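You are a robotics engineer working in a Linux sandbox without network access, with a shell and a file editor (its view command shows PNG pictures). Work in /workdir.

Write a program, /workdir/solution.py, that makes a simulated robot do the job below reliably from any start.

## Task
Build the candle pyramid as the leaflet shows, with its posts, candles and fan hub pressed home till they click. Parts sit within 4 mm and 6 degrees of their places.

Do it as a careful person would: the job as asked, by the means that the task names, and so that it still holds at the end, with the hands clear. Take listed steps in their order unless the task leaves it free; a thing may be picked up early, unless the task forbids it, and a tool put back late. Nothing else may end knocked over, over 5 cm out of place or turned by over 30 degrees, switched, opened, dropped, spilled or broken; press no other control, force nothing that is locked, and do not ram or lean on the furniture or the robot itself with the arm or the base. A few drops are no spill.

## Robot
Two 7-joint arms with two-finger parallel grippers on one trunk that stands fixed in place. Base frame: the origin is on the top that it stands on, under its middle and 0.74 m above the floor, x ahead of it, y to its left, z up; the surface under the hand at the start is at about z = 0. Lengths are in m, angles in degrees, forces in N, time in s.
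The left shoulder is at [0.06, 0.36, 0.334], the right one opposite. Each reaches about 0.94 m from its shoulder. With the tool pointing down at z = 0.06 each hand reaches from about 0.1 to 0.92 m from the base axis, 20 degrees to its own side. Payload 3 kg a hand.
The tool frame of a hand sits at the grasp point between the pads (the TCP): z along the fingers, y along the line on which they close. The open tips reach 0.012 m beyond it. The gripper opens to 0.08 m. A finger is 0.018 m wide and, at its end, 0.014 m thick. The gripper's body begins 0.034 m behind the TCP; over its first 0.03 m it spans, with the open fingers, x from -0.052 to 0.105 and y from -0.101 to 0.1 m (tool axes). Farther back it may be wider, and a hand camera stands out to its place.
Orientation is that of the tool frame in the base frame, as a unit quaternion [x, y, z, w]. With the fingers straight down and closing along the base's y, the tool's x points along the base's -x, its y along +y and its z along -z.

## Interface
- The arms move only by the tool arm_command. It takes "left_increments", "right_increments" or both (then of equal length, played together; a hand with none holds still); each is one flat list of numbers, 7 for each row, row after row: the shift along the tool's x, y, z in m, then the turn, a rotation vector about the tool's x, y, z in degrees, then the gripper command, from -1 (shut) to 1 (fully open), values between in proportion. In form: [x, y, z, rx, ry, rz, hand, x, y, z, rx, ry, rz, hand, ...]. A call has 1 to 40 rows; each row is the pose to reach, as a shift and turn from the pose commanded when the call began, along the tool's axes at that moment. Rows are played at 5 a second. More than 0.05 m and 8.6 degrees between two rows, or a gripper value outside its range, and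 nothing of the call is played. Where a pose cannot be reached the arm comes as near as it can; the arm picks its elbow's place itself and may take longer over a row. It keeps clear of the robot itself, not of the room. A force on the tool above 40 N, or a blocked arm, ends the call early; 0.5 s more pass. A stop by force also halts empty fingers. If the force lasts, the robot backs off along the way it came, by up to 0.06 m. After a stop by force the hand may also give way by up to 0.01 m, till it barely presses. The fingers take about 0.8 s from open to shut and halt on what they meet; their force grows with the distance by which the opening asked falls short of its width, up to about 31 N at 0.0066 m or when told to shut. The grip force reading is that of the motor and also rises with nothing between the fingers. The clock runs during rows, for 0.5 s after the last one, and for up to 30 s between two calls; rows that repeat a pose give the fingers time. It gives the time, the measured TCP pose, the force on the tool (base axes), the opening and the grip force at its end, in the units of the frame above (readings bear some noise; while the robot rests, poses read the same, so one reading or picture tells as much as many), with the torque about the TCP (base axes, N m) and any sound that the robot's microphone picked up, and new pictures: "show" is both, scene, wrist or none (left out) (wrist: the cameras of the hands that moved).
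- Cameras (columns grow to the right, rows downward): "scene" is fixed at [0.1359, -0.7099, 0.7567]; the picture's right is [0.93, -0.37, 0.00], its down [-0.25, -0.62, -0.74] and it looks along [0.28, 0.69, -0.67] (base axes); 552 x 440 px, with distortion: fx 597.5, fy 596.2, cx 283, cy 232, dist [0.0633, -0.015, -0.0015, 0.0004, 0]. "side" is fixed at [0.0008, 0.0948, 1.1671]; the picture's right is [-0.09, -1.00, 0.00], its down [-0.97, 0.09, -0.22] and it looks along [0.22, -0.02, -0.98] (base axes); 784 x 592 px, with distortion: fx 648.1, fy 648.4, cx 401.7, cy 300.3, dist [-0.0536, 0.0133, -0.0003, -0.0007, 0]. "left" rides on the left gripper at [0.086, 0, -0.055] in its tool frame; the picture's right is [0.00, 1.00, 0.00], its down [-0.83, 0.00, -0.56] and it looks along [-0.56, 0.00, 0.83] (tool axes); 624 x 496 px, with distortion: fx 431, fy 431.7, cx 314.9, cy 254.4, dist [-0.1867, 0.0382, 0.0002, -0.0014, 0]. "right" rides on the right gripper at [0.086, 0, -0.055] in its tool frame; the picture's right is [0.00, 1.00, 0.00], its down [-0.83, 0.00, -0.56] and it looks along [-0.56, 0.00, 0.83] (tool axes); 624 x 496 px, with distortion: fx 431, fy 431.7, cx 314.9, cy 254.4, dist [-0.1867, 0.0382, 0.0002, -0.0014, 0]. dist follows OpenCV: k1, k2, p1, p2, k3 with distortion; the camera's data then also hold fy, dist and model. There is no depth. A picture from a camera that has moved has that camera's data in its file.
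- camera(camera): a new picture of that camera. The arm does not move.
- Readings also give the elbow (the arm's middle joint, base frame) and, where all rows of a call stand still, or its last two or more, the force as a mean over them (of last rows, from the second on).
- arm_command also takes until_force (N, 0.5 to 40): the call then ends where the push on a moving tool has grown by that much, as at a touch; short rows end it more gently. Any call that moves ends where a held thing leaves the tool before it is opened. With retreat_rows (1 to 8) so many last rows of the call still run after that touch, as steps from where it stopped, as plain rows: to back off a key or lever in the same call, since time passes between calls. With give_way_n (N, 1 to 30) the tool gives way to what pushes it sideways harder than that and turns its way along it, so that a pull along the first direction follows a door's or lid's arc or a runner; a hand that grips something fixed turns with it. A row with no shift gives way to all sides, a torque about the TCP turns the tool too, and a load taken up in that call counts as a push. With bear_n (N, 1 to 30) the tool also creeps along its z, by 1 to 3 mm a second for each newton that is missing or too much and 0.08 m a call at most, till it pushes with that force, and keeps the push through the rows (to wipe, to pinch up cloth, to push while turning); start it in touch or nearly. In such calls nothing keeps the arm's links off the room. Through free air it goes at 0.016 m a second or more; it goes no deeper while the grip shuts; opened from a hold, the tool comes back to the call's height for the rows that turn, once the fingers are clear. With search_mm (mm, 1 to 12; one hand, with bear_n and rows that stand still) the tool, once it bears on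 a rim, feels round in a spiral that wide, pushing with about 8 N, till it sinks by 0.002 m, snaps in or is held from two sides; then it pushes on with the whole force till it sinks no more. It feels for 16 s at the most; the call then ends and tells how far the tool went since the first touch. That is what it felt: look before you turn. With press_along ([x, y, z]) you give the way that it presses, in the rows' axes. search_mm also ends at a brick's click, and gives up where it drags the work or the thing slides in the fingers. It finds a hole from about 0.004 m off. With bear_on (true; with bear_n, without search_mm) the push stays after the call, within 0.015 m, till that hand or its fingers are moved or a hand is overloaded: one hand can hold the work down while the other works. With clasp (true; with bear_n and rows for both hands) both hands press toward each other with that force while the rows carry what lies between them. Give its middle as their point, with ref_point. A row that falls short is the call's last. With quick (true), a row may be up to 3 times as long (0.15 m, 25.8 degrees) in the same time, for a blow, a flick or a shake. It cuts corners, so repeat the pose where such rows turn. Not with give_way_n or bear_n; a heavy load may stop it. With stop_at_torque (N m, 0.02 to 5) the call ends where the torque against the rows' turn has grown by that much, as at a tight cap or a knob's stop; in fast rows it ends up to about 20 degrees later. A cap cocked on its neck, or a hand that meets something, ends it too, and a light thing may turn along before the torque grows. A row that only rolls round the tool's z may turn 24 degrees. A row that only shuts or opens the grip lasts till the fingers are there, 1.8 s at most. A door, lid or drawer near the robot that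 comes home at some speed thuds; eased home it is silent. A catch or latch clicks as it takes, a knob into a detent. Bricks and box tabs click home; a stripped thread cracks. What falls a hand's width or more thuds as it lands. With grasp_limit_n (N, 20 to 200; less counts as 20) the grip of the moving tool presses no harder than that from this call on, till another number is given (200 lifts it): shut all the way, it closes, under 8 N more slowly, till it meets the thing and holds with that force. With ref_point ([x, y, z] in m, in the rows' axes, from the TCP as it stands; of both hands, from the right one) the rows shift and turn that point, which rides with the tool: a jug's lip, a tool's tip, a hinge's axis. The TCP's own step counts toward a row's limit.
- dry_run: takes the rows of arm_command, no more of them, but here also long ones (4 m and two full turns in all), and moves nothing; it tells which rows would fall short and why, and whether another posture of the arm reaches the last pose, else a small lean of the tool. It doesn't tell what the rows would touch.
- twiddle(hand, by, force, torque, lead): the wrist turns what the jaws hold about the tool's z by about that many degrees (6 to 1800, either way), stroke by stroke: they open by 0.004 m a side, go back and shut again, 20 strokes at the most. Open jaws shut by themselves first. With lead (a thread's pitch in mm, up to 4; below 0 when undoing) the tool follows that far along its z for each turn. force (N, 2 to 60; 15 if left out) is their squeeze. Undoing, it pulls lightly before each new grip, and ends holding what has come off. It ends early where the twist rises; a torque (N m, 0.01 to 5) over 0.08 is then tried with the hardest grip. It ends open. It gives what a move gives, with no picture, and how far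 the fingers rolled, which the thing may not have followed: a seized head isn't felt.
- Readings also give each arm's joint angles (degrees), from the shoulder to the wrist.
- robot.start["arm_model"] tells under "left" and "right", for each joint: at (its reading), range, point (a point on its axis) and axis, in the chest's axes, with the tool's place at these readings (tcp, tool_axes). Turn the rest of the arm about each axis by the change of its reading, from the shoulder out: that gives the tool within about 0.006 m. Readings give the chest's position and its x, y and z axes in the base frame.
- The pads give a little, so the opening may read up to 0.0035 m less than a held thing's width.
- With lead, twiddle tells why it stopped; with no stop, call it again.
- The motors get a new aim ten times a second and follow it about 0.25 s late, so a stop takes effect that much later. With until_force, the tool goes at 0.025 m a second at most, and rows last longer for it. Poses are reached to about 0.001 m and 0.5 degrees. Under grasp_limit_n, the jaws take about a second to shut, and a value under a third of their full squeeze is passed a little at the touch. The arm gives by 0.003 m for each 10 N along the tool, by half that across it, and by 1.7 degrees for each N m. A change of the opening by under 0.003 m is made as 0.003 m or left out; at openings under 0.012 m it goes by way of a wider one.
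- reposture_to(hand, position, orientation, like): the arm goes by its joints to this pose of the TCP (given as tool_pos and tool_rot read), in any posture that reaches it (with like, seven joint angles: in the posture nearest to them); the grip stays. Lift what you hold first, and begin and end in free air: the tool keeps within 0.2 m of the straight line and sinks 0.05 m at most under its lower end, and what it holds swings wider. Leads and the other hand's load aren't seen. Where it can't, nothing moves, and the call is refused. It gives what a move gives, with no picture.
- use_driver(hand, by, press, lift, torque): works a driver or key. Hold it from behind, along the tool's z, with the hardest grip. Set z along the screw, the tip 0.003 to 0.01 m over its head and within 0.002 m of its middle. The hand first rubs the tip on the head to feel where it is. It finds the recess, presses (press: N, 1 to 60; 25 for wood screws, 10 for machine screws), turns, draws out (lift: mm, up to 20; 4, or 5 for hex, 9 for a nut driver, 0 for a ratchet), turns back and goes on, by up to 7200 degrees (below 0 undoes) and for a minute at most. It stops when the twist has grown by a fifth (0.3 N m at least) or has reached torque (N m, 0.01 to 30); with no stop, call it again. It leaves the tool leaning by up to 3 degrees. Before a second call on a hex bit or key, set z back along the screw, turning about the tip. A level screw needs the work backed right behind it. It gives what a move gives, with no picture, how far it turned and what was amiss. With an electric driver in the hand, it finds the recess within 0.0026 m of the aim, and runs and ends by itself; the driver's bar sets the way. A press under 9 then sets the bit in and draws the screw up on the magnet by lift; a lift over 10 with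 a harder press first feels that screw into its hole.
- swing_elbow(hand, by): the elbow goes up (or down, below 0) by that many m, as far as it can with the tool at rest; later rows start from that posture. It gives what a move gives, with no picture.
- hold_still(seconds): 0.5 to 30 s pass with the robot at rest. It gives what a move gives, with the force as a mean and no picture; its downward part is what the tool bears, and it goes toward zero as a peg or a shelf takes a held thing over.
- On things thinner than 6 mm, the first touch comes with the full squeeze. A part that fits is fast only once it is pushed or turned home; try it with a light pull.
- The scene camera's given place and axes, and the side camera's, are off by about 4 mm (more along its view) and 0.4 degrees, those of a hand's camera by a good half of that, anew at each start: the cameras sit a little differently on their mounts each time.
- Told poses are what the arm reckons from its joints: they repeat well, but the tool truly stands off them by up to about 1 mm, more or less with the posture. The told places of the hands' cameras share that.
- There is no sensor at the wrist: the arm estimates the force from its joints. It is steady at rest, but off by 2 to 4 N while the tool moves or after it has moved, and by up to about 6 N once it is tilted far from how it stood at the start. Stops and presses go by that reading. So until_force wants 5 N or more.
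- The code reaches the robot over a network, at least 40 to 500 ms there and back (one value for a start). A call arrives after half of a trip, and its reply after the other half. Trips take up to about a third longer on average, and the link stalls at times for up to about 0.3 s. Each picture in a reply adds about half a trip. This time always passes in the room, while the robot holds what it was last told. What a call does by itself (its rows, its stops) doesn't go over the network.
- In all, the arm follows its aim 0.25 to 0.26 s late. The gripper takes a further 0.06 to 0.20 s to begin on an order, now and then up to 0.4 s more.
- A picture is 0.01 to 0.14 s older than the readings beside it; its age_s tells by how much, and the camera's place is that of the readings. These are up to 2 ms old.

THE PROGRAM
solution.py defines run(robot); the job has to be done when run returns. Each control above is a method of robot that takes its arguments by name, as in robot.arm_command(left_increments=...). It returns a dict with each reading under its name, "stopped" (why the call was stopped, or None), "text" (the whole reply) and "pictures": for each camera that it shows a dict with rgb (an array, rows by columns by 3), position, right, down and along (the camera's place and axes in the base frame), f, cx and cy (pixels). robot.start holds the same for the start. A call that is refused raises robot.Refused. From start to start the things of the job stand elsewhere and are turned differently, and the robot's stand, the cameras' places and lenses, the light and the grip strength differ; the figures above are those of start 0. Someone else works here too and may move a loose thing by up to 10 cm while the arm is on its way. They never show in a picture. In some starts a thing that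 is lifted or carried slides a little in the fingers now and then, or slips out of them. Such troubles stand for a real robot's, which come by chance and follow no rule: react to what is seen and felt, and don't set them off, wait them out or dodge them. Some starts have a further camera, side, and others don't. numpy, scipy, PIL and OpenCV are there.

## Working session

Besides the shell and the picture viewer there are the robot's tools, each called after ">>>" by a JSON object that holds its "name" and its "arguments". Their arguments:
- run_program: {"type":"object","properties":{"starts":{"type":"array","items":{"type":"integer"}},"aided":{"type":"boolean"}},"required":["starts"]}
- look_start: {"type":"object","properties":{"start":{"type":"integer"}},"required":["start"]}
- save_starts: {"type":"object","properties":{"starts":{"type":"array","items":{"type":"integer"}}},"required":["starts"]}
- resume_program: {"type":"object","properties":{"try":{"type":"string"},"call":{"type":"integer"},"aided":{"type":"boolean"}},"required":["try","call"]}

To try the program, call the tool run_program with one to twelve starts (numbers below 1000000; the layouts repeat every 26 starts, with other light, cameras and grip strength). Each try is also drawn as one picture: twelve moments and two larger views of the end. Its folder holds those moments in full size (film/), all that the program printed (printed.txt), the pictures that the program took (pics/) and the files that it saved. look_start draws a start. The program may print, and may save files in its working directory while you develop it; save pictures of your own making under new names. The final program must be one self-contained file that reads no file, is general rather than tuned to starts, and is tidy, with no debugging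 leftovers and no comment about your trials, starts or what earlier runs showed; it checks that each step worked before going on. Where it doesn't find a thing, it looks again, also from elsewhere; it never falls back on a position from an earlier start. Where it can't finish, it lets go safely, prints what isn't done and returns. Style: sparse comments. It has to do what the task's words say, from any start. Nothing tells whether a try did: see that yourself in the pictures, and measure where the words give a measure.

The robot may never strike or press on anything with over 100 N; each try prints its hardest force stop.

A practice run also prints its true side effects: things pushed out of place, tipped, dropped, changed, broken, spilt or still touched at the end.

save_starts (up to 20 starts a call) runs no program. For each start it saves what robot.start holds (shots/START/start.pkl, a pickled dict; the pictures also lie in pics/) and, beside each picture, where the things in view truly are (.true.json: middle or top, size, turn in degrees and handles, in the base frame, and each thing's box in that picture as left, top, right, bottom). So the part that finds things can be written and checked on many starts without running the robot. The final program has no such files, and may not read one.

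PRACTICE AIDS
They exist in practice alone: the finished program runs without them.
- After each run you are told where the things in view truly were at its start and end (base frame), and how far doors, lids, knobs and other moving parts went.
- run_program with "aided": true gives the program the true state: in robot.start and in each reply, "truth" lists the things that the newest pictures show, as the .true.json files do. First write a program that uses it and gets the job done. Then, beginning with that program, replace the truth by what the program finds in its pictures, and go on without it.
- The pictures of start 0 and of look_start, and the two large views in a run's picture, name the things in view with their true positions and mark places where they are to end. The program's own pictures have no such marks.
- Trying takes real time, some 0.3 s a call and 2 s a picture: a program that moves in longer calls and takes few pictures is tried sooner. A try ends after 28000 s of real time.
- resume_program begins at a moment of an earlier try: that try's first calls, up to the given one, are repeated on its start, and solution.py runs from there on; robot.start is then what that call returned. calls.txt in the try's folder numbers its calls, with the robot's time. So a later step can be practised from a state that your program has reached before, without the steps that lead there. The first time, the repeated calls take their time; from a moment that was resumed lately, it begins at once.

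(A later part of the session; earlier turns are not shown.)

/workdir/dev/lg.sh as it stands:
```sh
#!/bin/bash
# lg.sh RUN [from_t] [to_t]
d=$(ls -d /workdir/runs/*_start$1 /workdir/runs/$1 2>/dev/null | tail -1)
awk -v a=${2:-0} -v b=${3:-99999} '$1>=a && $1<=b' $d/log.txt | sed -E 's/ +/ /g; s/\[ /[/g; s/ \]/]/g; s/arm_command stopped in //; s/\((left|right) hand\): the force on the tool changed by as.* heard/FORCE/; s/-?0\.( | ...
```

>>> {"name": "run_program", "arguments": {"starts": [280,284,261,276,245,259,248,246]}}

```text
start 280: the program ran to its end; ended at 1109 s after 480 calls; force stops 1, the hardest at 40 N; side effects: none; picture: runs/037_start280/film.png
truly, at the start (base frame, m): pyramid base middle [0.388, -0.086, 0.011], turned 82.0 degrees; tree turntable middle [0.483, 0.267, 0.1], turned 10.0 degrees; three-armed bridge middle [0.333, 0.295, 0.011], turned -20.0 degrees; fan vane middle [0.29, -0.302, 0.03], turned 97.0 degrees; fan vane middle [0.157, -0.171, 0.008], turned 92.0 degrees; fan vane middle [0.546, -0.37, 0.008], turned 170.0 degrees; fan vane middle [0.306, -0.425, 0.03], turned -83.0 degrees; fan vane middle [0.459, -0.522, 0.008], turned -47.0 degrees; fan vane middle [0.208, -0.427, 0.008], turned -58.0 degrees; turned post middle [0.36, 0.171, 0.085], turned -91.0 degrees; turned post middle [0.359, 0.121, 0.085], turned -91.0 degrees; turned post middle [0.358, 0.071, 0.085], turned -91.0 degrees; candle middle [0.31, 0.172, 0.049], turned -91.0 degrees; candle middle [0.309, 0.122, 0.049], turned -91.0 degrees; candle middle [0.308, 0.072, 0.049], turned -91.0 degrees; fan hub middle [0.45, -0.255, 0.027], turned 8.0 degrees
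truly, at the end (base frame, m): pyramid base middle [0.387, -0.088, 0.011], turned 82.0 degrees; tree turntable middle [0.387, -0.088, 0.104], turned 21.0 degrees; three-armed bridge middle [0.372, -0.085, 0.158], turned 82.0 degrees; fan vane middle [0.377, -0.154, 0.211], turned -99.0 degrees; fan vane middle [0.45, -0.064, 0.211], turned 21.0 degrees; fan vane middle [0.324, -0.111, 0.211], turned -159.0 degrees; fan vane middle [0.44, -0.13, 0.211], turned -39.0 degrees; fan vane middle [0.335, -0.046, 0.211], turned 141.0 degrees; fan vane middle [0.398, -0.021, 0.211], turned 81.0 degrees; turned post middle [0.424, -0.04, 0.085], turned -38.0 degrees; turned post middle [0.328, -0.079, 0.085], turned -70.0 degrees; turned post middle [0.41, -0.143, 0.085], turned -128.0 degrees; candle middle [0.337, -0.152, 0.049], turned -158.0 degrees; candle middle [0.468, -0.099, 0.049], turned 142.0 degrees; candle middle [0.356, -0.012, 0.049], turned -36.0 degrees; fan hub middle [0.387, -0.088, 0.217], turned 21.0 degrees
Setback: the bridge slid in the fingers.
Setback: the vane was laid down, since it could not be fitted as it was held.
The pyramid is built.

start 284: the program ran to its end; ended at 1289 s after 518 calls; force stops 1, the hardest at 40 N; side effects: none; picture: runs/037_start284/film.png
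truly, at the start (base frame, m): pyramid base middle [0.366, 0.103, 0.011], turned -90.0 degrees; tree turntable middle [0.184, 0.243, 0.1], turned 27.0 degrees; three-armed bridge middle [0.468, 0.603, 0.011], turned 4.0 degrees; fan vane middle [0.186, -0.124, 0.008], turned 50.0 degrees; fan vane middle [0.541, -0.19, 0.008], turned 70.0 degrees; fan vane middle [0.489, -0.074, 0.008], turned 31.0 degrees; fan vane middle [0.224, -0.276, 0.008], turned 103.0 degrees; fan vane middle [0.316, -0.226, 0.03], turned -80.0 degrees; fan vane middle [0.467, -0.318, 0.008], turned -82.0 degrees; turned post middle [0.373, 0.357, 0.085], turned -87.0 degrees; turned post middle [0.375, 0.307, 0.085], turned -87.0 degrees; turned post middle [0.377, 0.257, 0.085], turned -87.0 degrees; candle middle [0.323, 0.355, 0.049], turned -87.0 degrees; candle middle [0.325, 0.305, 0.049], turned -87.0 degrees; candle middle [0.328, 0.255, 0.049], turned -87.0 degrees; fan hub middle [0.181, 0.061, 0.027], turned 148.0 degrees
truly, at the end (base frame, m): pyramid base middle [0.366, 0.102, 0.011], turned -90.0 degrees; tree turntable middle [0.366, 0.103, 0.104], turned 22.0 degrees; three-armed bridge middle [0.38, 0.102, 0.158], turned -90.0 degrees; fan vane middle [0.373, 0.169, 0.211], turned 85.0 degrees; fan vane middle [0.305, 0.075, 0.211], turned -155.0 degrees; fan vane middle [0.421, 0.063, 0.211], turned -35.0 degrees; fan vane middle [0.311, 0.141, 0.211], turned 145.0 degrees; fan vane middle [0.36, 0.036, 0.211], turned -95.0 degrees; fan vane middle [0.427, 0.131, 0.211], turned 25.0 degrees; turned post middle [0.336, 0.05, 0.085], turned -91.0 degrees; turned post middle [0.426, 0.102, 0.085], turned 179.0 degrees; turned post middle [0.336, 0.154, 0.085], turned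 -60.0 degrees; candle middle [0.407, 0.031, 0.049], turned -91.0 degrees; candle middle [0.407, 0.173, 0.049], turned 14.0 degrees; candle middle [0.284, 0.103, 0.049], turned 121.0 degrees; fan hub middle [0.366, 0.103, 0.217], turned 145.0 degrees
Setback: the vane was laid down, since it could not be fitted as it was held.
The pyramid is built.

start 261: the program ran to its end; ended at 1350 s after 576 calls; force stops 0; side effects: none; picture: runs/037_start261/film.png
truly, at the start (base frame, m): pyramid base middle [0.396, 0.054, 0.011], turned -91.0 degrees; tree turntable middle [0.214, 0.186, 0.1], turned 76.0 degrees; three-armed bridge middle [0.441, 0.536, 0.011], turned -66.0 degrees; fan vane middle [0.202, -0.284, 0.008], turned 119.0 degrees; fan vane middle [0.357, -0.133, 0.008], turned 79.0 degrees; fan vane middle [0.465, -0.131, 0.008], turned -76.0 degrees; fan vane middle [0.294, -0.201, 0.008], turned 83.0 degrees; fan vane middle [0.434, -0.339, 0.008], turned 73.0 degrees; fan vane middle [0.54, -0.302, 0.008], turned 29.0 degrees; turned post middle [0.38, 0.355, 0.085], turned -93.0 degrees; turned post middle [0.378, 0.305, 0.085], turned -93.0 degrees; turned post middle [0.375, 0.255, 0.085], turned -93.0 degrees; candle middle [0.33, 0.357, 0.049], turned -93.0 degrees; candle middle [0.328, 0.307, 0.049], turned -93.0 degrees; candle middle [0.326, 0.257, 0.049], turned -93.0 degrees; fan hub middle [0.169, 0.02, 0.027], turned 68.0 degrees
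truly, at the end (base frame, m): pyramid base middle [0.396, 0.053, 0.011], turned -91.0 degrees; tree turntable middle [0.397, 0.053, 0.104], turned -3.0 degrees; three-armed bridge middle [0.389, 0.041, 0.158], turned 149.0 degrees; fan vane middle [0.393, -0.014, 0.211], turned -94.0 degrees; fan vane middle [0.337, 0.023, 0.211], turned -154.0 degrees; fan vane middle [0.458, 0.083, 0.21], turned 26.0 degrees; fan vane middle [0.341, 0.09, 0.211], turned 146.0 degrees; fan vane middle [0.402, 0.12, 0.211], turned 86.0 degrees; fan vane middle [0.454, 0.016, 0.211], turned -34.0 degrees; turned post middle [0.367, 0.106, 0.085], turned -91.0 degrees; turned post middle [0.456, 0.051, 0.085], turned 89.0 degrees; turned post middle [0.365, 0.002, 0.085], turned -121.0 degrees; candle middle [0.435, -0.019, 0.049], turned -91.0 degrees; candle middle [0.439, 0.123, 0.049], turned 44.0 degrees; candle middle [0.314, 0.055, 0.049], turned -136.0 degrees; fan hub middle [0.397, 0.053, 0.217], turned 146.0 degrees
Setback: the vane slipped out of the fingers.
Setback: the vane slid in the fingers.
Setback: the vane slid in the fingers.
Setback: the vane was laid down, since it could not be fitted as it was held.
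The pyramid is built.

start 276: the program ran to its end; ended at 1222 s after 480 calls; force stops 0; side effects: none; picture: runs/037_start276/film.png
truly, at the start (base frame, m): pyramid base middle [0.363, 0.003, 0.011], turned -94.0 degrees; tree turntable middle [0.371, 0.383, 0.09], turned 101.0 degrees; three-armed bridge middle [0.305, 0.476, 0.011], turned 0.0 degrees; fan vane middle [0.229, -0.324, 0.008], turned 104.0 degrees; fan vane middle [0.452, -0.193, 0.008], turned -135.0 degrees; fan vane middle [0.541, -0.253, 0.008], turned 91.0 degrees; fan vane middle [0.249, -0.182, 0.008], turned 176.0 degrees; fan vane middle [0.338, -0.33, 0.008], turned 134.0 degrees; fan vane middle [0.48, -0.423, 0.008], turned 160.0 degrees; turned post middle [0.26, 0.296, 0.085], turned -106.0 degrees; turned post middle [0.246, 0.248, 0.085], turned -106.0 degrees; turned post middle [0.233, 0.2, 0.085], turned -106.0 degrees; candle middle [0.211, 0.309, 0.049], turned -106.0 degrees; candle middle [0.198, 0.261, 0.049], turned -106.0 degrees; candle middle [0.184, 0.213, 0.049], turned -106.0 degrees; fan hub middle [0.107, -0.082, 0.027], turned 66.0 degrees
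truly, at the end (base frame, m): pyramid base middle [0.364, 0.003, 0.011], turned -94.0 degrees; tree turntable middle [0.364, 0.003, 0.104], turned 60.0 degrees; three-armed bridge middle [0.379, 0.002, 0.158], turned -94.0 degrees; fan vane middle [0.399, 0.061, 0.211], turned 59.0 degrees; fan vane middle [0.33, -0.054, 0.211], turned -121.0 degrees; fan vane middle [0.432, 0.002, 0.211], turned -1.0 degrees; fan vane middle [0.332, 0.062, 0.211], turned 119.0 degrees; fan vane middle [0.297, 0.005, 0.211], turned 179.0 degrees; fan vane middle [0.397, -0.056, 0.211], turned -61.0 degrees; turned post middle [0.338, 0.057, 0.085], turned -34.0 degrees; turned post middle [0.424, -0.001, 0.085], turned 56.0 degrees; turned post middle [0.331, -0.046, 0.085], turned 146.0 degrees; candle middle [0.283, 0.009, 0.049], turned 131.0 degrees; candle middle [0.41, 0.071, 0.049], turned -19.0 degrees; candle middle [0.4, -0.07, 0.049], turned -109.0 degrees; fan hub middle [0.364, 0.003, 0.217], turned -121.0 degrees
Setback: the vane was laid down, since it could not be fitted as it was held.
The pyramid is built.

start 245: the program ran to its end; ended at 1604 s after 688 calls; force stops 0; side effects: none; picture: runs/037_start245/film.png
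truly, at the start (base frame, m): pyramid base middle [0.392, 0.012, 0.011], turned -2.0 degrees; tree turntable middle [0.438, 0.221, 0.104], turned -77.0 degrees; three-armed bridge middle [0.257, 0.411, 0.011], turned 24.0 degrees; fan vane middle [0.387, -0.174, 0.008], turned -20.0 degrees; fan vane middle [0.168, -0.04, 0.008], turned 161.0 degrees; fan vane middle [0.507, -0.177, 0.008], turned 47.0 degrees; fan vane middle [0.272, -0.412, 0.008], turned -179.0 degrees; fan vane middle [0.432, -0.374, 0.03], turned -76.0 degrees; fan vane middle [0.557, -0.355, 0.008], turned -51.0 degrees; turned post middle [0.365, 0.281, 0.085], turned -97.0 degrees; turned post middle [0.359, 0.231, 0.085], turned -97.0 degrees; turned post middle [0.353, 0.181, 0.085], turned -97.0 degrees; candle middle [0.316, 0.287, 0.049], turned -97.0 degrees; candle middle [0.309, 0.237, 0.049], turned -97.0 degrees; candle middle [0.303, 0.188, 0.049], turned -97.0 degrees; fan hub middle [0.172, -0.251, 0.027], turned -159.0 degrees
truly, at the end (base frame, m): pyramid base middle [0.391, 0.012, 0.011], turned -2.0 degrees; tree turntable middle [0.391, 0.012, 0.104], turned -24.0 degrees; three-armed bridge middle [0.392, 0.027, 0.158], turned -2.0 degrees; fan vane middle [0.337, -0.027, 0.211], turned -144.0 degrees; fan vane middle [0.446, 0.052, 0.211], turned 36.0 degrees; fan vane middle [0.385, 0.079, 0.211], turned 96.0 degrees; fan vane middle [0.33, 0.04, 0.211], turned 156.0 degrees; fan vane middle [0.398, -0.055, 0.211], turned -84.0 degrees; fan vane middle [0.453, -0.015, 0.211], turned -24.0 degrees; turned post middle [0.442, -0.02, 0.085], turned -2.0 degrees; turned post middle [0.338, -0.016, 0.085], turned -32.0 degrees; turned post middle [0.393, 0.072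, 0.085], turned 179.0 degrees; candle middle [0.321, 0.056, 0.049], turned 43.0 degrees; candle middle [0.463, 0.051, 0.049], turned -3.0 degrees; candle middle [0.388, -0.07, 0.049], turned -122.0 degrees; fan hub middle [0.391, 0.012, 0.217], turned -84.0 degrees
Setback: the vane did not go in.
Setback: the hub has moved.
Setback: the hub has moved.
Setback: the vane slid in the fingers.
Setback: the hub has moved.
Setback: the vane slid in the fingers.
Setback: the vane was laid down, since it could not be fitted as it was held.
Setback: the hub has moved.
Setback: the hub has moved.
The pyramid is built.

start 259: the program ran to its end; ended at 1342 s after 561 calls; force stops 0; side effects: none; picture: runs/037_start259/film.png
truly, at the start (base frame, m): pyramid base middle [0.516, 0.068, 0.011], turned 87.0 degrees; tree turntable middle [0.471, -0.153, 0.104], turned 102.0 degrees; three-armed bridge middle [0.417, -0.376, 0.011], turned 111.0 degrees; fan vane middle [0.661, 0.317, 0.008], turned -7.0 degrees; fan vane middle [0.365, 0.466, 0.008], turned 169.0 degrees; fan vane middle [0.314, 0.341, 0.008], turned -57.0 degrees; fan vane middle [0.699, 0.055, 0.008], turned -78.0 degrees; fan vane middle [0.414, 0.287, 0.03], turned 93.0 degrees; fan vane middle [0.549, 0.481, 0.008], turned 123.0 degrees; turned post middle [0.544, -0.214, 0.085], turned 82.0 degrees; turned post middle [0.551, -0.164, 0.085], turned 82.0 degrees; turned post middle [0.557, -0.114, 0.085], turned 82.0 degrees; candle middle [0.594, -0.22, 0.049], turned 82.0 degrees; candle middle [0.6, -0.171, 0.049], turned 82.0 degrees; candle middle [0.607, -0.121, 0.049], turned 82.0 degrees; fan hub middle [0.792, 0.127, 0.027], turned -86.0 degrees
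truly, at the end (base frame, m): pyramid base middle [0.516, 0.068, 0.011], turned 87.0 degrees; tree turntable middle [0.515, 0.069, 0.104], turned 86.0 degrees; three-armed bridge middle [0.522, 0.056, 0.158], turned -153.0 degrees; fan vane middle [0.487, 0.13, 0.211], turned 115.0 degrees; fan vane middle [0.554, 0.124, 0.211], turned 55.0 degrees; fan vane middle [0.477, 0.014, 0.211], turned -125.0 degrees; fan vane middle [0.544, 0.008, 0.211], turned -65.0 degrees; fan vane middle [0.448, 0.075, 0.211], turned 175.0 degrees; fan vane middle [0.582, 0.063, 0.211], turned -5.0 degrees; turned post middle [0.548, 0.119, 0.085], turned 87.0 degrees; turned post middle [0.543, 0.015, 0.085], turned -33.0 degrees; turned post middle [0.456, 0.071, 0.085], turned -93.0 degrees; candle middle [0.598, 0.064, 0.049], turned -153.0 degrees; candle middle [0.471, -0.001, 0.049], turned 88.0 degrees; candle middle [0.478, 0.141, 0.049], turned -18.0 degrees; fan hub middle [0.515, 0.069, 0.217], turned -65.0 degrees
Setback: the vane slid in the fingers.
Setback: the vane slid in the fingers.
Setback: the vane slid in the fingers.
Setback: the vane slid in the fingers.
Setback: the vane was laid down, since it could not be fitted as it was held.
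Setback: the vane slid in the fingers.
Setback: the vane slipped out of the fingers.
The pyramid is built.

start 248: the program ran to its end; ended at 1335 s after 499 calls; force stops 0; side effects: none; picture: runs/037_start248/film.png
truly, at the start (base frame, m): pyramid base middle [0.349, 0.015, 0.011], turned -90.0 degrees; tree turntable middle [0.156, 0.199, 0.1], turned -117.0 degrees; three-armed bridge middle [0.358, 0.465, 0.011], turned 80.0 degrees; fan vane middle [0.242, -0.32, 0.008], turned -97.0 degrees; fan vane middle [0.402, -0.169, 0.008], turned 63.0 degrees; fan vane middle [0.527, -0.4, 0.008], turned -111.0 degrees; fan vane middle [0.543, -0.212, 0.008], turned 69.0 degrees; fan vane middle [0.373, -0.341, 0.03], turned -95.0 degrees; fan vane middle [0.442, -0.347, 0.03], turned -95.0 degrees; turned post middle [0.355, 0.268, 0.085], turned -83.0 degrees; turned post middle [0.361, 0.218, 0.085], turned -83.0 degrees; turned post middle [0.368, 0.169, 0.085], turned -83.0 degrees; candle middle [0.305, 0.261, 0.049], turned -83.0 degrees; candle middle [0.312, 0.212, 0.049], turned -83.0 degrees; candle middle [0.318, 0.162, 0.049], turned -83.0 degrees; fan hub middle [0.177, -0.155, 0.027], turned 157.0 degrees
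truly, at the end (base frame, m): pyramid base middle [0.348, 0.016, 0.011], turned -90.0 degrees; tree turntable middle [0.348, 0.016, 0.104], turned -177.0 degrees; three-armed bridge middle [0.341, 0.003, 0.158], turned 150.0 degrees; fan vane middle [0.382, -0.041, 0.211], turned -59.0 degrees; fan vane middle [0.312, 0.074, 0.211], turned 121.0 degrees; fan vane middle [0.28, 0.015, 0.21], turned -179.0 degrees; fan vane middle [0.379, 0.075, 0.211], turned 61.0 degrees; fan vane middle [0.414, 0.018, 0.211], turned 1.0 degrees; fan vane middle [0.315, -0.043, 0.211], turned -119.0 degrees; turned post middle [0.408, 0.016, 0.085], turned -119.0 degrees; turned post middle [0.319, -0.036, 0.085], turned -119.0 degrees; turned post middle [0.318, 0.068, 0.085], turned -89.0 degrees; candle middle [0.39, -0.055, 0.049], turned -29.0 degrees; candle middle [0.266, 0.015, 0.049], turned 150.0 degrees; candle middle [0.389, 0.087, 0.049], turned 89.0 degrees; fan hub middle [0.347, 0.016, 0.217], turned -119.0 degrees
Setback: the bridge slid in the fingers.
Setback: the bridge slipped out of the fingers.
Setback: the bridge slid in the fingers.
The pyramid is built.

start 246: the program ran to its end; ended at 2592 s after 1134 calls; force stops 0; side effects: none; picture: runs/037_start246/film.png
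truly, at the start (base frame, m): pyramid base middle [0.29, 0.489, 0.011], turned 92.0 degrees; tree turntable middle [0.331, 0.688, 0.104], turned -73.0 degrees; three-armed bridge middle [0.584, 0.927, 0.011], turned -6.0 degrees; fan vane middle [0.214, 0.191, 0.008], turned -69.0 degrees; fan vane middle [0.49, 0.255, 0.009], turned 96.0 degrees; fan vane middle [0.55, 0.234, 0.008], turned 84.0 degrees; fan vane middle [0.288, 0.123, 0.008], turned -94.0 degrees; fan vane middle [0.363, 0.176, 0.03], turned -88.0 degrees; fan vane middle [0.521, 0.118, 0.008], turned -39.0 degrees; turned post middle [0.254, 0.743, 0.085], turned -93.0 degrees; turned post middle [0.251, 0.693, 0.085], turned -93.0 degrees; turned post middle [0.248, 0.643, 0.085], turned -93.0 degrees; candle middle [0.204, 0.746, 0.049], turned -93.0 degrees; candle middle [0.201, 0.696, 0.049], turned -93.0 degrees; candle middle [0.198, 0.646, 0.049], turned -93.0 degrees; fan hub middle [0.284, 0.326, 0.027], turned -107.0 degrees
truly, at the end (base frame, m): pyramid base middle [0.29, 0.489, 0.011], turned 92.0 degrees; tree turntable middle [0.29, 0.489, 0.104], turned -106.0 degrees; three-armed bridge middle [0.584, 0.927, 0.011], turned -6.0 degrees; fan vane middle [0.214, 0.191, 0.008], turned -69.0 degrees; fan vane middle [0.49, 0.255, 0.009], turned 96.0 degrees; fan vane middle [0.55, 0.234, 0.008], turned 84.0 degrees; fan vane middle [0.288, 0.123, 0.008], turned -94.0 degrees; fan vane middle [0.363, 0.176, 0.03], turned -88.0 degrees; fan vane middle [0.521, 0.118, 0.008], turned -39.0 degrees; turned post middle [0.682, 0.001, 0.075], turned -168.0 degrees; turned post middle [0.251, 0.693, 0.085], turned -130.0 degrees; turned post middle [0.247, 0.643, 0.085], turned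 -62.0 degrees; candle middle [0.204, 0.746, 0.049], turned -93.0 degrees; candle middle [0.201, 0.696, 0.049], turned -93.0 degrees; candle middle [0.198, 0.646, 0.049], turned -93.0 degrees; fan hub middle [0.284, 0.326, 0.027], turned -107.0 degrees
Setback: the post did not go in.
Setback: the post did not go in.
Setback: the post did not go in.
Setback: the post did not go in.
Setback: the post did not go in.
Setback: the post did not go in.
Setback: the post did not go in.
Setback: the post did not go in.
Setback: the post did not go in.
Setback: the post did not go in.
Setback: the post did not go in.
Setback: the post did not go in.
Setback: the post did not go in.
Setback: the post did not go in.
Setback: the post did not go in.
Setback: the post did not go in.
Setback: the post did not go in.
Setback: the post did not go in.
Setback: the post was laid down, since it could not be fitted as it was held.
Not fitted: post, post, post, bridge, candle, candle, candle, hub, vane, vane, vane, vane, vane, vane.
```

```bash
cd /workdir; grep -n "calibrate\|survey\|END" runs/037_start246/log.txt | cut -c1-200; bash dev/lg.sh 037_start246 100 460 | grep -v "snap\|FORCE" | cut -c1-150 | head -70
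```

```text
12:  56.0 c28 calibrate q0.75 [70. 77. 78. 71.] [291.  490.   -0.1] [92.2 -0.  -0. ] lens [-2.1, 0.89, 2.44, 0.06, -0.19, -0.02]
15:  69.1 c34 calibrate q0.82 [84. 82. 84. 78.] [289.9 489.1   0.1] [92.2  0.  -0. ] lens [1.5, 0.34, -1.61, -0.17, 0.04, 0.1]
20: 112.0 c42 calibrate q0.43 [46. 44. 47. 44. 41. 43. 43. 40.] [289.9 489.    0.1] [75.3 -0.  -0. ] lens [0.44, 0.24, -1.84, -0.18, 0.15, 0.12]
25: 147.0 c54 calibrate q0.39 [30. 43. 44. 41. 37. 40. 37. 38.] [290.8 489.9  -0.4] [75.4 -0.  -0. ] lens [-2.77, -0.47, 2.66, -0.11, -0.12, -0.01]
27: 147.0 c54 survey missing [] []
1275:2591.4 c1134 END cpu 931 ('peak 405 MB', ['3382356'], '22:32') ['t']
 112.0 c42 calibrate q0.43 [46. 44. 47. 44. 41. 43. 43. 40] [289.9 489. 0.1] [75.3 0 0] lens [0.44, 0.24, -1.84, -0.18, 0.15, 0.12]
 147.0 c54 calibrate q0.39 [30 43. 44. 41. 37. 40 37. 38.] [290.8 489.9 -0.4] [75.4 0 0] lens [-2.77, -0.47, 2.66, -0.11, -0.12, -0.01]
 147.0 c54 MEM ('peak 404 MB', ['1262092'], '21:28')
 147.0 c54 survey missing [] []
 164.0 c61 f0 inspect turntable [21, 22] q0.72 d [-2.2 -0.9 -0.1 -0.3 0.5 -0.1] -> [330.6 688.2 4.] [46.5 -0.1 0.1]
 164.0 c61 take TAKE turntable left cost 2.4 grasp [1.5 0 185.6] [180 -30 180] open 18 to base
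 171.5 c64 f1 check_there turntable [23] q0.70 d [0.1 0.1 -0.4 0 0.1 0.1] -> [330.6 688.3 3.6] [46.6 -0.1 0.1]
 184.3 c69 f2 hold turntable [24] q0.66 d [-0.2 0.8 -0.7 0.2 0.2 0.1] -> pad [-0.3 -0.1 3.2] pitch -29.7 roll 0.1 w 5.8
 184.3 c69 put PUT turntable cost 0.4 [290.8 489.9 3.6] [15.4 0 0]
 190.7 c71 f3 hold turntable [25] q0.66 d [0.3 -0.2 -0.5 -0.1 -0.2 -0.8] -> pad [-0.5 -0.1 3.3] pitch -30.1 roll 0.1 w 5.8
 190.7 c71 f4 check_seat base [25] q0.47 d [-1.2 1. 0.7 0 0 0.1] -> [289.6 489. 0.3] [75.5 0 0]
 205.5 c75 f5 hold turntable [26] q0.69 d [0.2 0.1 0 0 -0.1 -0.2] -> pad [-0.1 0 3.] pitch -30.1 roll 0.1 w 5.8
 205.5 c75 f6 check_seat base [26] q0.42 d [0.1 -0.3 0.1 0 0 -0.1] -> [290 489. 0.4] [75.4 0 0]
 214.0 c76 off [-0.9 0 -0.5 0 0.2 0] F [0.6 -0.5 0.6] w 5.6
 218.0 c79 f7 check_seat base [27] q0.41 d [0 0.3 0.2 0 0 0] -> [289.7 489.1 0.6] [75.4 0 0]
 218.0 c79 f8 check_fitted turntable [27] q0.72 d [-0.1 0.1 -0.7 0.1 0 -0.7] -> [289.6 489.1 3.9] [14.7 0 0.1]
 218.0 c79 take TAKE post left cost 1.9 grasp [0 0 134.] [-60 0 180] open 27 to base
 250.7 c82 f9 check_there rack [28] q0.52 d [0.3 -0.8 0 0.1 -0.3 -0.1] -> [251.1 692.8 0] [-93.5 0.1 0.1]
 250.7 c82 f10 check_there post [28] q0.41 d [0.2 -0.1 0 0 0 0] -> [251. 692.6 10] [-93.5 0.1 0.1]
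 261.5 c88 f11 hold post [29] q0.48 d [-0.2 0.3 0.2 0 0.1 0] -> pad [-0.3 0 2.6] pitch -0.0 roll -0.0 w 13.9
 261.5 c88 put PUT post cost 1.5 [331.8 531.8 10.6] [-104.6 0 0]
 265.8 c90 f12 hold post [30] q0.63 d [0.2 0.1 -0.1 0.1 0.1 -0.2] -> pad [-0.1 0.1 2.4] pitch -0.1 roll -0.0 w 13.9
 265.8 c90 f13 check_seat base [30] q0.41 d [0.1 -0.7 -0.3 0 0 0] -> [290.4 489. 0.4] [75.4 0 0]
 279.1 c94 f14 hold post [31] q0.59 d [0.2 -0.1 0 0 0 0] -> pad [-0.2 0.1 2.5] pitch -0.1 roll -0.0 w 13.9
 279.1 c94 f15 check_seat base [31] q0.38 d [-0.1 0.3 -0.1 0 0 -0.2] -> [290.1 488.9 0.2] [75.2 0 0]
 284.2 c95 off [0 0.6 11.8 0 0 0] F [1.7 -0.9 -0.9] w 13.9
 286.2 c98 f16 hold post [32] q0.59 d [0.8 -1.1 0 -0.2 -0.2 -0.1] -> pad [-0.2 0 2.5] pitch 0.1 roll -0.1 w 13.9
 286.2 c98 f17 check_seat base [32] q0.39 d [-0.1 0.3 -0.1 0 0 0] -> [289.8 488.9 0.1] [75.2 0 0]
 291.1 c99 off [0.6 -1.3 12.1 -0.2 -0.2 0] F [0.9 -0.7 -1.2] w 13.9
 293.0 c102 f18 hold post [33] q0.60 d [1. -0.8 0 -0.2 -0.3 0.1] -> pad [-0.2 0 2.5] pitch 0.5 roll -0.3 w 13.9
 293.0 c102 f19 check_seat base [33] q0.40 d [0.1 -0.2 0 0 0 0] -> [290 489. 0.2] [75.2 0 0]
 297.8 c103 off [-1.1 -0.4 11.8 0.2 0.2 -0.1] F [0.7 -0.3 -1.5] w 13.9
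 299.7 c106 f20 hold post [34] q0.61 d [0.9 -0.6 -0.3 -0.2 -0.2 -0.1] -> pad [-0.2 0 2.4] pitch 0.8 roll -0.4 w 13.9
 299.7 c106 f21 check_seat base [34] q0.39 d [0 -0.1 0 0 0 0] -> [290.1 488.9 0.2] [75.2 0 0]
 304.8 c107 off [-1.1 0.6 12. 0 0.1 -0.1] F [1.4 -0.9 -0.4] w 13.9
 306.7 c110 f22 hold post [35] q0.60 d [0.8 -1.2 0.2 -0.4 -0.2 0] -> pad [-0.2 0 2.4] pitch 1.3 roll -0.4 w 13.9
 306.7 c110 f23 check_seat base [35] q0.39 d [-0.1 0 0.1 0 0 0] -> [290 488.8 0.2] [75.2 0 0]
 311.6 c111 off [1.5 1.6 11.9 0.1 -0.3 0] F [2.1 -1.3 0.4] w 13.9
 313.7 c114 f24 hold post [36] q0.62 d [0.9 -1.3 -0.1 -0.5 -0.2 0.1] -> pad [-0.2 0 2.3] pitch 1.8 roll -0.4 w 13.9
 313.7 c114 f25 check_seat base [36] q0.41 d [0.2 -0.2 -0.1 0 0 0] -> [290.2 488.9 0.1] [75.2 0 0]
 318.1 c115 off [0.8 0 12. -0.2 0.3 0] F [1.3 -0.6 0.8] w 13.9
 320.1 c118 f26 hold post [37] q0.63 d [0.4 -0.9 -0.1 -0.4 -0.1 0] -> pad [-0.2 0 2.2] pitch 2.3 roll -0.4 w 13.9
 320.1 c118 f27 check_seat base [37] q0.40 d [0 -0.1 0 0 0 0] -> [290.3 488.9 0.1] [75.2 0 0]
 324.9 c119 off [-0.8 1.8 12.2 0 0.1 0] F [1.1 -0.3 0.7] w 13.9
 326.8 c122 f28 hold post [38] q0.62 d [0.7 -1.1 0.2 -0.3 -0.1 -0.1] -> pad [-0.2 0 2.2] pitch 2.8 roll -0.4 w 13.9
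 326.8 c122 f29 check_seat base [38] q0.40 d [-0.1 0.3 0.2 0 0 0] -> [290 488.9 0.3] [75.2 0 0]
 331.3 c123 off [-0.4 -1.8 11.8 0.2 -0.3 0] F [1.9 -0.5 0.4] w 13.9
 333.2 c126 f30 hold post [39] q0.62 d [0.7 -0.6 -0.1 -0.3 -0.1 -0.1] -> pad [-0.2 0 2.2] pitch 3.2 roll -0.4 w 13.9
 333.2 c126 f31 check_seat base [39] q0.40 d [0 0 -0.2 0 0 0] -> [290 488.8 0.1] [75.2 0 0]
 337.7 c127 off [2.3 0 11.9 -0.3 0 0.1] F [1.1 0 0.2] w 13.9
 339.6 c130 f32 hold post [40] q0.62 d [0.5 -0.9 0 -0.3 0 0] -> pad [-0.2 0 2.2] pitch 3.5 roll -0.3 w 13.9
 339.6 c130 f33 check_seat base [40] q0.41 d [0.2 -0.2 0.1 0 0 0] -> [290.3 489. 0.2] [75.2 0 0]
 344.2 c131 off [-1.7 -1.8 12. 0.1 0.3 0.1] F [0.3 -0.6 -0.1] w 13.9
 346.2 c134 f34 hold post [41] q0.62 d [0.5 -0.6 0.2 -0.2 -0.1 0] -> pad [-0.3 0 2.1] pitch 3.8 roll -0.3 w 13.9
 346.2 c134 f35 check_seat base [41] q0.40 d [-0.1 0.2 0 0 0 0] -> [290 489. 0.2] [75.2 0 0]
 350.9 c135 off [-2. 0.2 11.8 0.2 -0.4 -0.4] F [1.8 -0.9 -0.7] w 13.9
 351.8 c136 SETBACK the post did not go in
 356.2 c137 put PUT post cost 1.6 [332.3 531.5 10.2] [135.2 0 0]
 360.5 c139 f36 hold post [42] q0.60 d [0.6 -0.1 0 -0.3 -0.2 -0.1] -> pad [0 0.1 2.] pitch 4.1 roll -0.3 w 13.9
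 360.5 c139 f37 check_seat base [42] q0.43 d [0 0.3 -0.1 0 0 0.3] -> [289.7 489.1 0.2] [75.4 0 0]
 373.6 c143 f38 hold post [43] q0.67 d [0.4 -0.2 -0.1 -0.1 0 0] -> pad [0.1 0 1.9] pitch 4.1 roll -0.3 w 13.9
 373.6 c143 f39 check_seat base [43] q0.41 d [0.1 -0.1 -0.3 0 0 -0.1] -> [289.9 489.2 -0.1] [75.3 0 0]
 378.5 c144 off [0.4 -0.5 12.2 0.1 -0.2 -0.1] F [0.1 0.2 -0.6] w 13.9
 380.4 c147 f40 hold post [44] q0.67 d [0.2 0.6 -0.3 0 0 0] -> pad [0.1 0 1.9] pitch 4.0 roll -0.3 w 13.9
 380.4 c147 f41 check_seat base [44] q0.41 d [-0.1 0.1 -0.1 0 0 0] -> [289.7 489.1 -0.2] [75.3 0 0]
 384.8 c148 off [-0.6 0.9 12.4 0 0.3 -0.1] F [0.9 -0.9 -0.4] w 13.9
 386.7 c151 f42 hold post [45] q0.66 d [0 0.8 -0.3 0.1 0.1 0] -> pad [0 0 1.8] pitch 4.0 roll -0.3 w 13.9
 386.7 c151 f43 check_seat base [45] q0.41 d [-0.2 -0.2 0 0 0 0] -> [289.8 488.8 -0.2] [75.3 0 0]
 390.9 c152 off [-0.5 -0.8 12.3 0.2 -0.2 -0.1] F [-0.3 -1.2 -0.4] w 13.9
 392.8 c155 f44 hold post [46] q0.67 d [0 1. -0.1 0.2 0.1 0] -> pad [0 0 1.8] pitch 3.7 roll -0.4 w 13.9
```

```bash
cd /workdir; grep -h -B2 "passed its limit" runs/037_*/log.txt | grep -v TEXT | sed -E 's/ +/ /g' | cut -c1-170; bash dev/lg.sh 037_start245 700 1700 | grep "FAN\|SETB\|put \| off \|take" | cut -c1-130 | head -120
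```

```text
 954.7 c411 snap 108 r res [-0.1 -0.6 0.2 0.1 -0.1 0.1] q [ 3 14 22 164 114 -8 -7]
 954.7 c411 f130 hold vane [108] q0.66 d [ 0.8 0.9 1.5 -0.2 -0.5 -0.1] -> pad [ 0.8 -0.3 1.2] pitch 0.6 roll 0.3 w 11.9
 954.7 c412 ! arm_command stopped in row 32 (right hand): the force on the tool passed its limit heard None F [1.2, 0.7, -1.2] z 0.0487
--
 753.3 c282 snap 77 r res [ 0.8 -1.3 -0. -0.1 -0.1 0.1] q [ -2 14 9 142 13 37 -105]
 753.3 c282 f90 check_there vane [77] q0.76 d [-0.4 0.2 -0.6 0.1 -0.1 -0.2] -> [ 459.3 -274.7 11.8] [-81.6 10.5 -29.4]
 759.7 c286 ! arm_command stopped in row 2 (right hand): the force on the tool passed its limit heard None F [1.7, 0.0, 2.4] z 0.0299
 709.5 c287 put PUT hub cost 0.1 [391. 11.1 189.2] [88.1 -0.2 0]
 728.9 c293 off [-0.5 0 1.7 0 -0.1 0.2] F [0.4 0.7 0.3] w 13.2
 760.8 c303 take TAKE vane right cost 1.3 grasp [7.2 -1.1 16.9] [180 0 171.2] open 26 to hub
 772.3 c311 put PUT vane cost 0.5 [371. 0.6 207.5] [-151.5 -0.1 -0.1]
 784.8 c314 FAN 180 True [84] [0.6 -1.3 0.7 -0.2 0 0]
 790.2 c317 FAN 24 True [85] [0 0.1 0.1 -0.1 0 0]
 793.8 c318 off [-0.9 -0.5 1.1 0.1 0.3 0.2] F [-1.4 -1.9 4.9] w 11.4
 797.8 c321 FAN 24 True [86] [-0.4 0.2 -0.2 -0.1 -0.1 0]
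 819.0 c326 take TAKE vane left cost 1.3 grasp [7.2 -2.3 16.6] [180 0 161.2] open 28 to hub
 844.2 c339 put PUT vane cost 0.1 [412.3 22.7 208.1] [28.6 -0.2 0]
 854.7 c343 FAN 180 True [91] [-0.5 1. -0.1 0.2 0.1 0]
 860.7 c346 FAN 24 True [92] [0.1 -0.1 -0.2 -0.1 0 -0.1]
 865.4 c347 off [0.7 -0.2 0.3 0.1 -0.3 -0.1] F [0.5 0.1 3.] w 12.1
 868.8 c350 FAN 24 True [93] [-0.1 -0.2 0.2 0.1 0 0]
 896.8 c357 take TAKE vane right cost 2.0 grasp [7.2 -2.2 16.6] [0 0 -161.6] open 28 to hub
 910.7 c365 put PUT vane cost 3.3 [411. -0.7 207.8] [-31.4 0.1 0]
 916.2 c367 FAN 180 True [98] [0.6 -0.7 -0.5 -0.1 0.1 -0.4]
 924.1 c370 FAN 24 True [99] [-0.1 -0.3 0.6 -0.1 -0.1 0.1]
 928.9 c371 off [0.2 0.4 1.3 0.2 0 -0.2] F [0.5 -0.5 6.3] w 11.7
 932.8 c374 FAN 24 True [100] [0.4 -0.9 -0.1 0.2 0 0.6]
 932.8 c374 take TAKE vane right cost 2.4 grasp [8. 0 16.9] [0 15. 180] open 24 to hub
 968.7 c385 put PUT vane cost 1.3 [392.9 -10.9 207.9] [-91.2 0 -0.1]
 978.5 c389 FAN 180 True [106] [-0.1 -0.9 -0.4 -0.1 0 -0.1]
 986.3 c393 FAN 24 True [107] [0.3 0.5 0.3 0 0 0.6]
 991.0 c394 off [0.5 0.3 11. 0.1 0 -0.2] F [-0.7 -1.1 3.9] w 11.4
 992.7 c397 FAN 24 True [108] [-0.3 -0.1 0.1 0 0 0.4]
 997.8 c398 off [-1.2 -0.2 11.3 0.1 0 0.4] F [-0.3 -0.4 3.1] w 11.4
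 999.5 c401 FAN 24 True [109] [-0.1 0 -0.1 0 0 0.7]
1005.0 c402 off [-0.2 -0.7 11.1 -0.2 0.3 -0.3] F [-0.6 -1. 1.4] w 11.4
1006.7 c405 FAN 24 True [110] [0.1 -0.1 0 0 0 0.4]
1011.4 c406 off [-0.2 0.7 12. -0.2 -0.2 0.2] F [-1.4 -1.1 1.8] w 11.4
1013.1 c409 FAN 24 True [111] [-0.3 0.1 0 0 0 0.3]
1018.8 c410 off [0.8 -0.5 10.7 0.4 -0.3 -0.1] F [-0.8 -0.9 2.6] w 11.4
1020.6 c413 FAN 24 True [112] [0 0.1 -0.1 0 0 0.2]
1025.3 c414 off [2.3 0.6 12.3 -0.2 0.2 0.1] F [0 -1.2 0.8] w 11.4
1027.1 c417 FAN 24 True [113] [-0.4 0.1 0 0 0 0.2]
1032.6 c418 off [0.4 -1.5 11. -0.1 0.3 -0.1] F [-0.7 -1.4 0.9] w 11.4
1034.3 c421 FAN 24 True [114] [0.4 -0.1 0.2 0 0 0.1]
1039.8 c422 off [1.6 -1.3 10.7 0.3 -0.3 0.3] F [-2. -1.2 2.6] w 11.4
1041.5 c425 FAN 24 True [115] [0.3 0.3 -0.2 0 0 0.7]
1046.4 c426 off [-1.2 -2.2 11.4 -0.4 0.2 -0.5] F [0.3 -1.4 3.7] w 11.4
1048.1 c429 FAN 24 True [116] [-0.3 -0.4 0.1 0 0 -0.2]
1053.4 c430 off [1. 2.8 12.4 0.3 0.3 0.1] F [-0.5 -1.1 1.4] w 11.4
1055.1 c433 FAN 24 True [117] [-0.2 0.1 0.1 0 0 0.1]
1060.0 c434 off [1. -2.8 12.6 -0.1 -0.6 0.1] F [-0.3 -1.5 1.2] w 11.4
1060.8 c435 SETBACK the vane did not go in
1062.5 c436 put PUT vane cost 2.0 [394.5 -11.3 207.9] [-87.7 0 -0.1]
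1069.3 c440 FAN 180 True [119] [-0.5 -0.4 -0.4 -0.1 0 0.1]
1077.0 c444 FAN 24 True [120] [0.4 0.3 0.3 0 0 0.2]
1081.5 c445 off [-0.1 0.1 11.1 0.1 -0.1 0] F [-0.9 0.1 2.5] w 11.4
1083.2 c448 FAN 24 True [121] [0.5 -0.3 0 0 0 0.7]
1088.1 c449 off [0.5 -0.4 10.8 0.3 0.1 -0.1] F [-1.3 -0.4 2.7] w 11.4
1089.8 c452 FAN 24 True [122] [-0.2 0.1 0 0 0 0.5]
1094.7 c453 off [-0.2 -1.4 11.1 -0.3 -0.1 0.2] F [-0.8 0.7 2.7] w 11.4
1096.5 c456 FAN 24 True [123] [0 0.2 0 0 0 0.1]
1101.4 c457 off [1. 0.6 10.3 -0.1 -0.2 0.1] F [-0.4 -0.2 0.6] w 11.4
1103.3 c460 FAN 24 True [124] [-0.5 0.2 0.1 0 0 3.3]
1108.3 c461 off [0.2 1.9 12.6 0.2 0.5 -0.5] F [-0.1 -0.7 3.2] w 11.4
1110.1 c464 FAN 24 True [125] [0.1 -0.2 -0.1 0 0 0.4]
1115.0 c465 off [1.1 -0.9 10.7 0.2 -0.1 0.1] F [-0.4 -0.3 3.6] w 11.4
1116.7 c468 FAN 24 True [126] [0.3 0.5 0.1 0 0 0.3]
1121.4 c469 off [2.1 0.1 11.6 -0.1 0.3 0.2] F [-0.9 -0.2 2.5] w 11.4
1123.1 c472 FAN 24 True [127] [-0.4 -0.4 0 0 0 0.5]
1128.0 c473 off [-1. 0.3 11.4 -0.2 -0.1 -0.2] F [-0.4 -0.7 2.3] w 11.4
1129.7 c476 FAN 24 True [128] [0.6 -0.3 0.2 0 0 0]
1135.4 c477 off [1.1 -2.8 1.3 -0.1 -0.2 0.3] F [-1.5 -1.4 2.6] w 11.4
1139.0 c480 FAN 24 True [129] [0.9 1.3 -0.1 0 -0.1 0.3]
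1154.0 c485 take TAKE vane right cost 3.0 grasp [7.2 -2.1 16.7] [0 0 -162.3] open 28 to hub
1175.8 c496 put PUT vane cost 1.4 [371. 20.9 207.9] [158.7 -0.1 -0.1]
1185.2 c500 FAN 180 True [134] [-0.6 -0.4 -0.2 -0.1 0.1 -61.]
1185.2 c500 SETBACK the hub has moved
1185.2 c500 put PUT vane cost 3.1 [389.8 34.8 207.6] [97.7 0 0]
1191.7 c502 FAN 180 True [135] [-1.2 -2.2 0.4 0.7 0.1 122.]
1191.7 c502 SETBACK the hub has moved
1191.7 c502 put PUT vane cost 0.1 [638.6 -206.4 15.4] [-90 10.8 -18.]
1221.6 c514 take TAKE vane right cost 3.1 grasp [7.2 -3.6 16.] [180 0 149.5] open 30 to hub
1238.1 c523 put PUT vane cost 3.2 [372. 17.5 208.1] [159.7 -0.5 0.3]
1244.7 c526 SETBACK the vane slid in the fingers
1244.7 c526 put PUT vane cost 0.2 [428.6 -416.4 15.4] [-90 10.8 -18.]
1269.0 c537 take TAKE vane right cost 0.5 grasp [7.2 -2.1 16.7] [0 0 -162.5] open 28 to hub
1282.9 c545 put PUT vane cost 1.1 [372. 17.5 208.1] [159.7 -0.5 0.3]
1296.8 c550 FAN 180 True [148] [1.3 -2.4 -0.4 -0.6 0.2 -61.4]
1296.8 c550 SETBACK the hub has moved
1296.8 c550 put PUT vane cost 0.2 [407. -423. 15.4] [-60 10.8 -18.]
1325.1 c560 take TAKE vane right cost 3.4 grasp [8. -2. 16.6] [-175.5 -14.3 162.3] open 27 to hub
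1340.4 c568 put PUT vane cost 1.7 [389.7 35. 207.6] [98.4 -0.1 0]
1348.7 c572 FAN 180 True [154] [0.4 0.3 0.1 0 0 0.2]
1355.3 c575 SETBACK the vane slid in the fingers
1358.4 c576 put PUT vane cost 0.0 [639. -298.5 12.5] [8.6 -0.1 0]
1373.1 c583 SETBACK the vane was laid down, since it could not be fitted as it was held
1414.1 c603 take TAKE vane right cost 1.8 grasp [7.2 -2.2 16.7] [0 0 -162.1] open 28 to hub
1427.5 c611 put PUT vane cost 2.4 [371.2 21. 207.7] [158.6 -0.1 0]
1438.2 c614 FAN 180 True [169] [-0.6 -0.5 0 -0.1 0 -60.3]
1438.2 c614 SETBACK the hub has moved
1438.2 c614 put PUT vane cost 0.1 [596.6 -164.4 15.4] [-90 10.8 -18.]
1470.3 c626 take TAKE vane right cost 3.3 grasp [8. -2.1 16.6] [-175.4 -14.3 162.1] open 27 to hub
1484.5 c634 put PUT vane cost 1.6 [389.9 34.9 207.7] [98.3 0 0]
1491.1 c638 FAN 180 True [175] [-0.2 0.9 0.2 0.1 0.1 60.3]
1491.1 c638 SETBACK the hub has moved
1491.1 c638 put PUT vane cost 2.3 [389.1 35.5 207.9] [98.6 0 0.1]
1494.2 c640 FAN 180 True [176] [0.2 -0.2 0 0 0 -0.1]
1498.2 c642 FAN 180 True [177] [-1. -0.2 -0.3 0 0 0]
1505.8 c646 FAN 24 True [178] [0.8 0.4 0.3 0 0.2 0]
1510.2 c647 off [0.7 -0.5 1. -0.3 -0.2 0.1] F [-1.4 0.8 6.8] w 11.7
1514.1 c650 FAN 24 True [179] [-0.4 -1.6 0.1 0.1 0 -0.8]
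1529.6 c657 take TAKE vane right cost 4.8 grasp [7.2 -2.1 16.7] [0 0 -162.4] open 28 to hub
1549.5 c666 put PUT vane cost 4.7 [372.9 21.2 208.1] [157.7 -0.1 0.1]
1562.6 c672 FAN 180 True [185] [-0.4 -0.2 -0.4 0 -0.1 0.1]
1570.3 c676 FAN 24 True [186] [-0.1 0.3 0.6 -0.1 -0.1 0.1]
1575.1 c677 off [-0.2 -0.3 1. 0.2 -0.1 -0.2] F [-2.4 -1.4 5.1] w 11.4
1578.7 c680 FAN 24 True [187] [0.6 1.2 -0.4 0 0.1 -2.]
1592.7 c686 FAN 24 True [188, 189] [-0.4 1.9 -0.7 0 0 0.4]
1592.7 c686 FAN 24 True [188, 189] [0 0 0 0 0 0]
1592.7 c686 FAN 24 True [188, 189] [0 0 0 0 0 0]
1592.7 c686 FAN 24 True [188, 189] [0 0 0 0 0 0]
1592.7 c686 FAN 24 True [188, 189] [0 0 0 0 0 0]
1592.7 c686 FAN 24 True [188, 189] [0 0 0 0 0 0]
```

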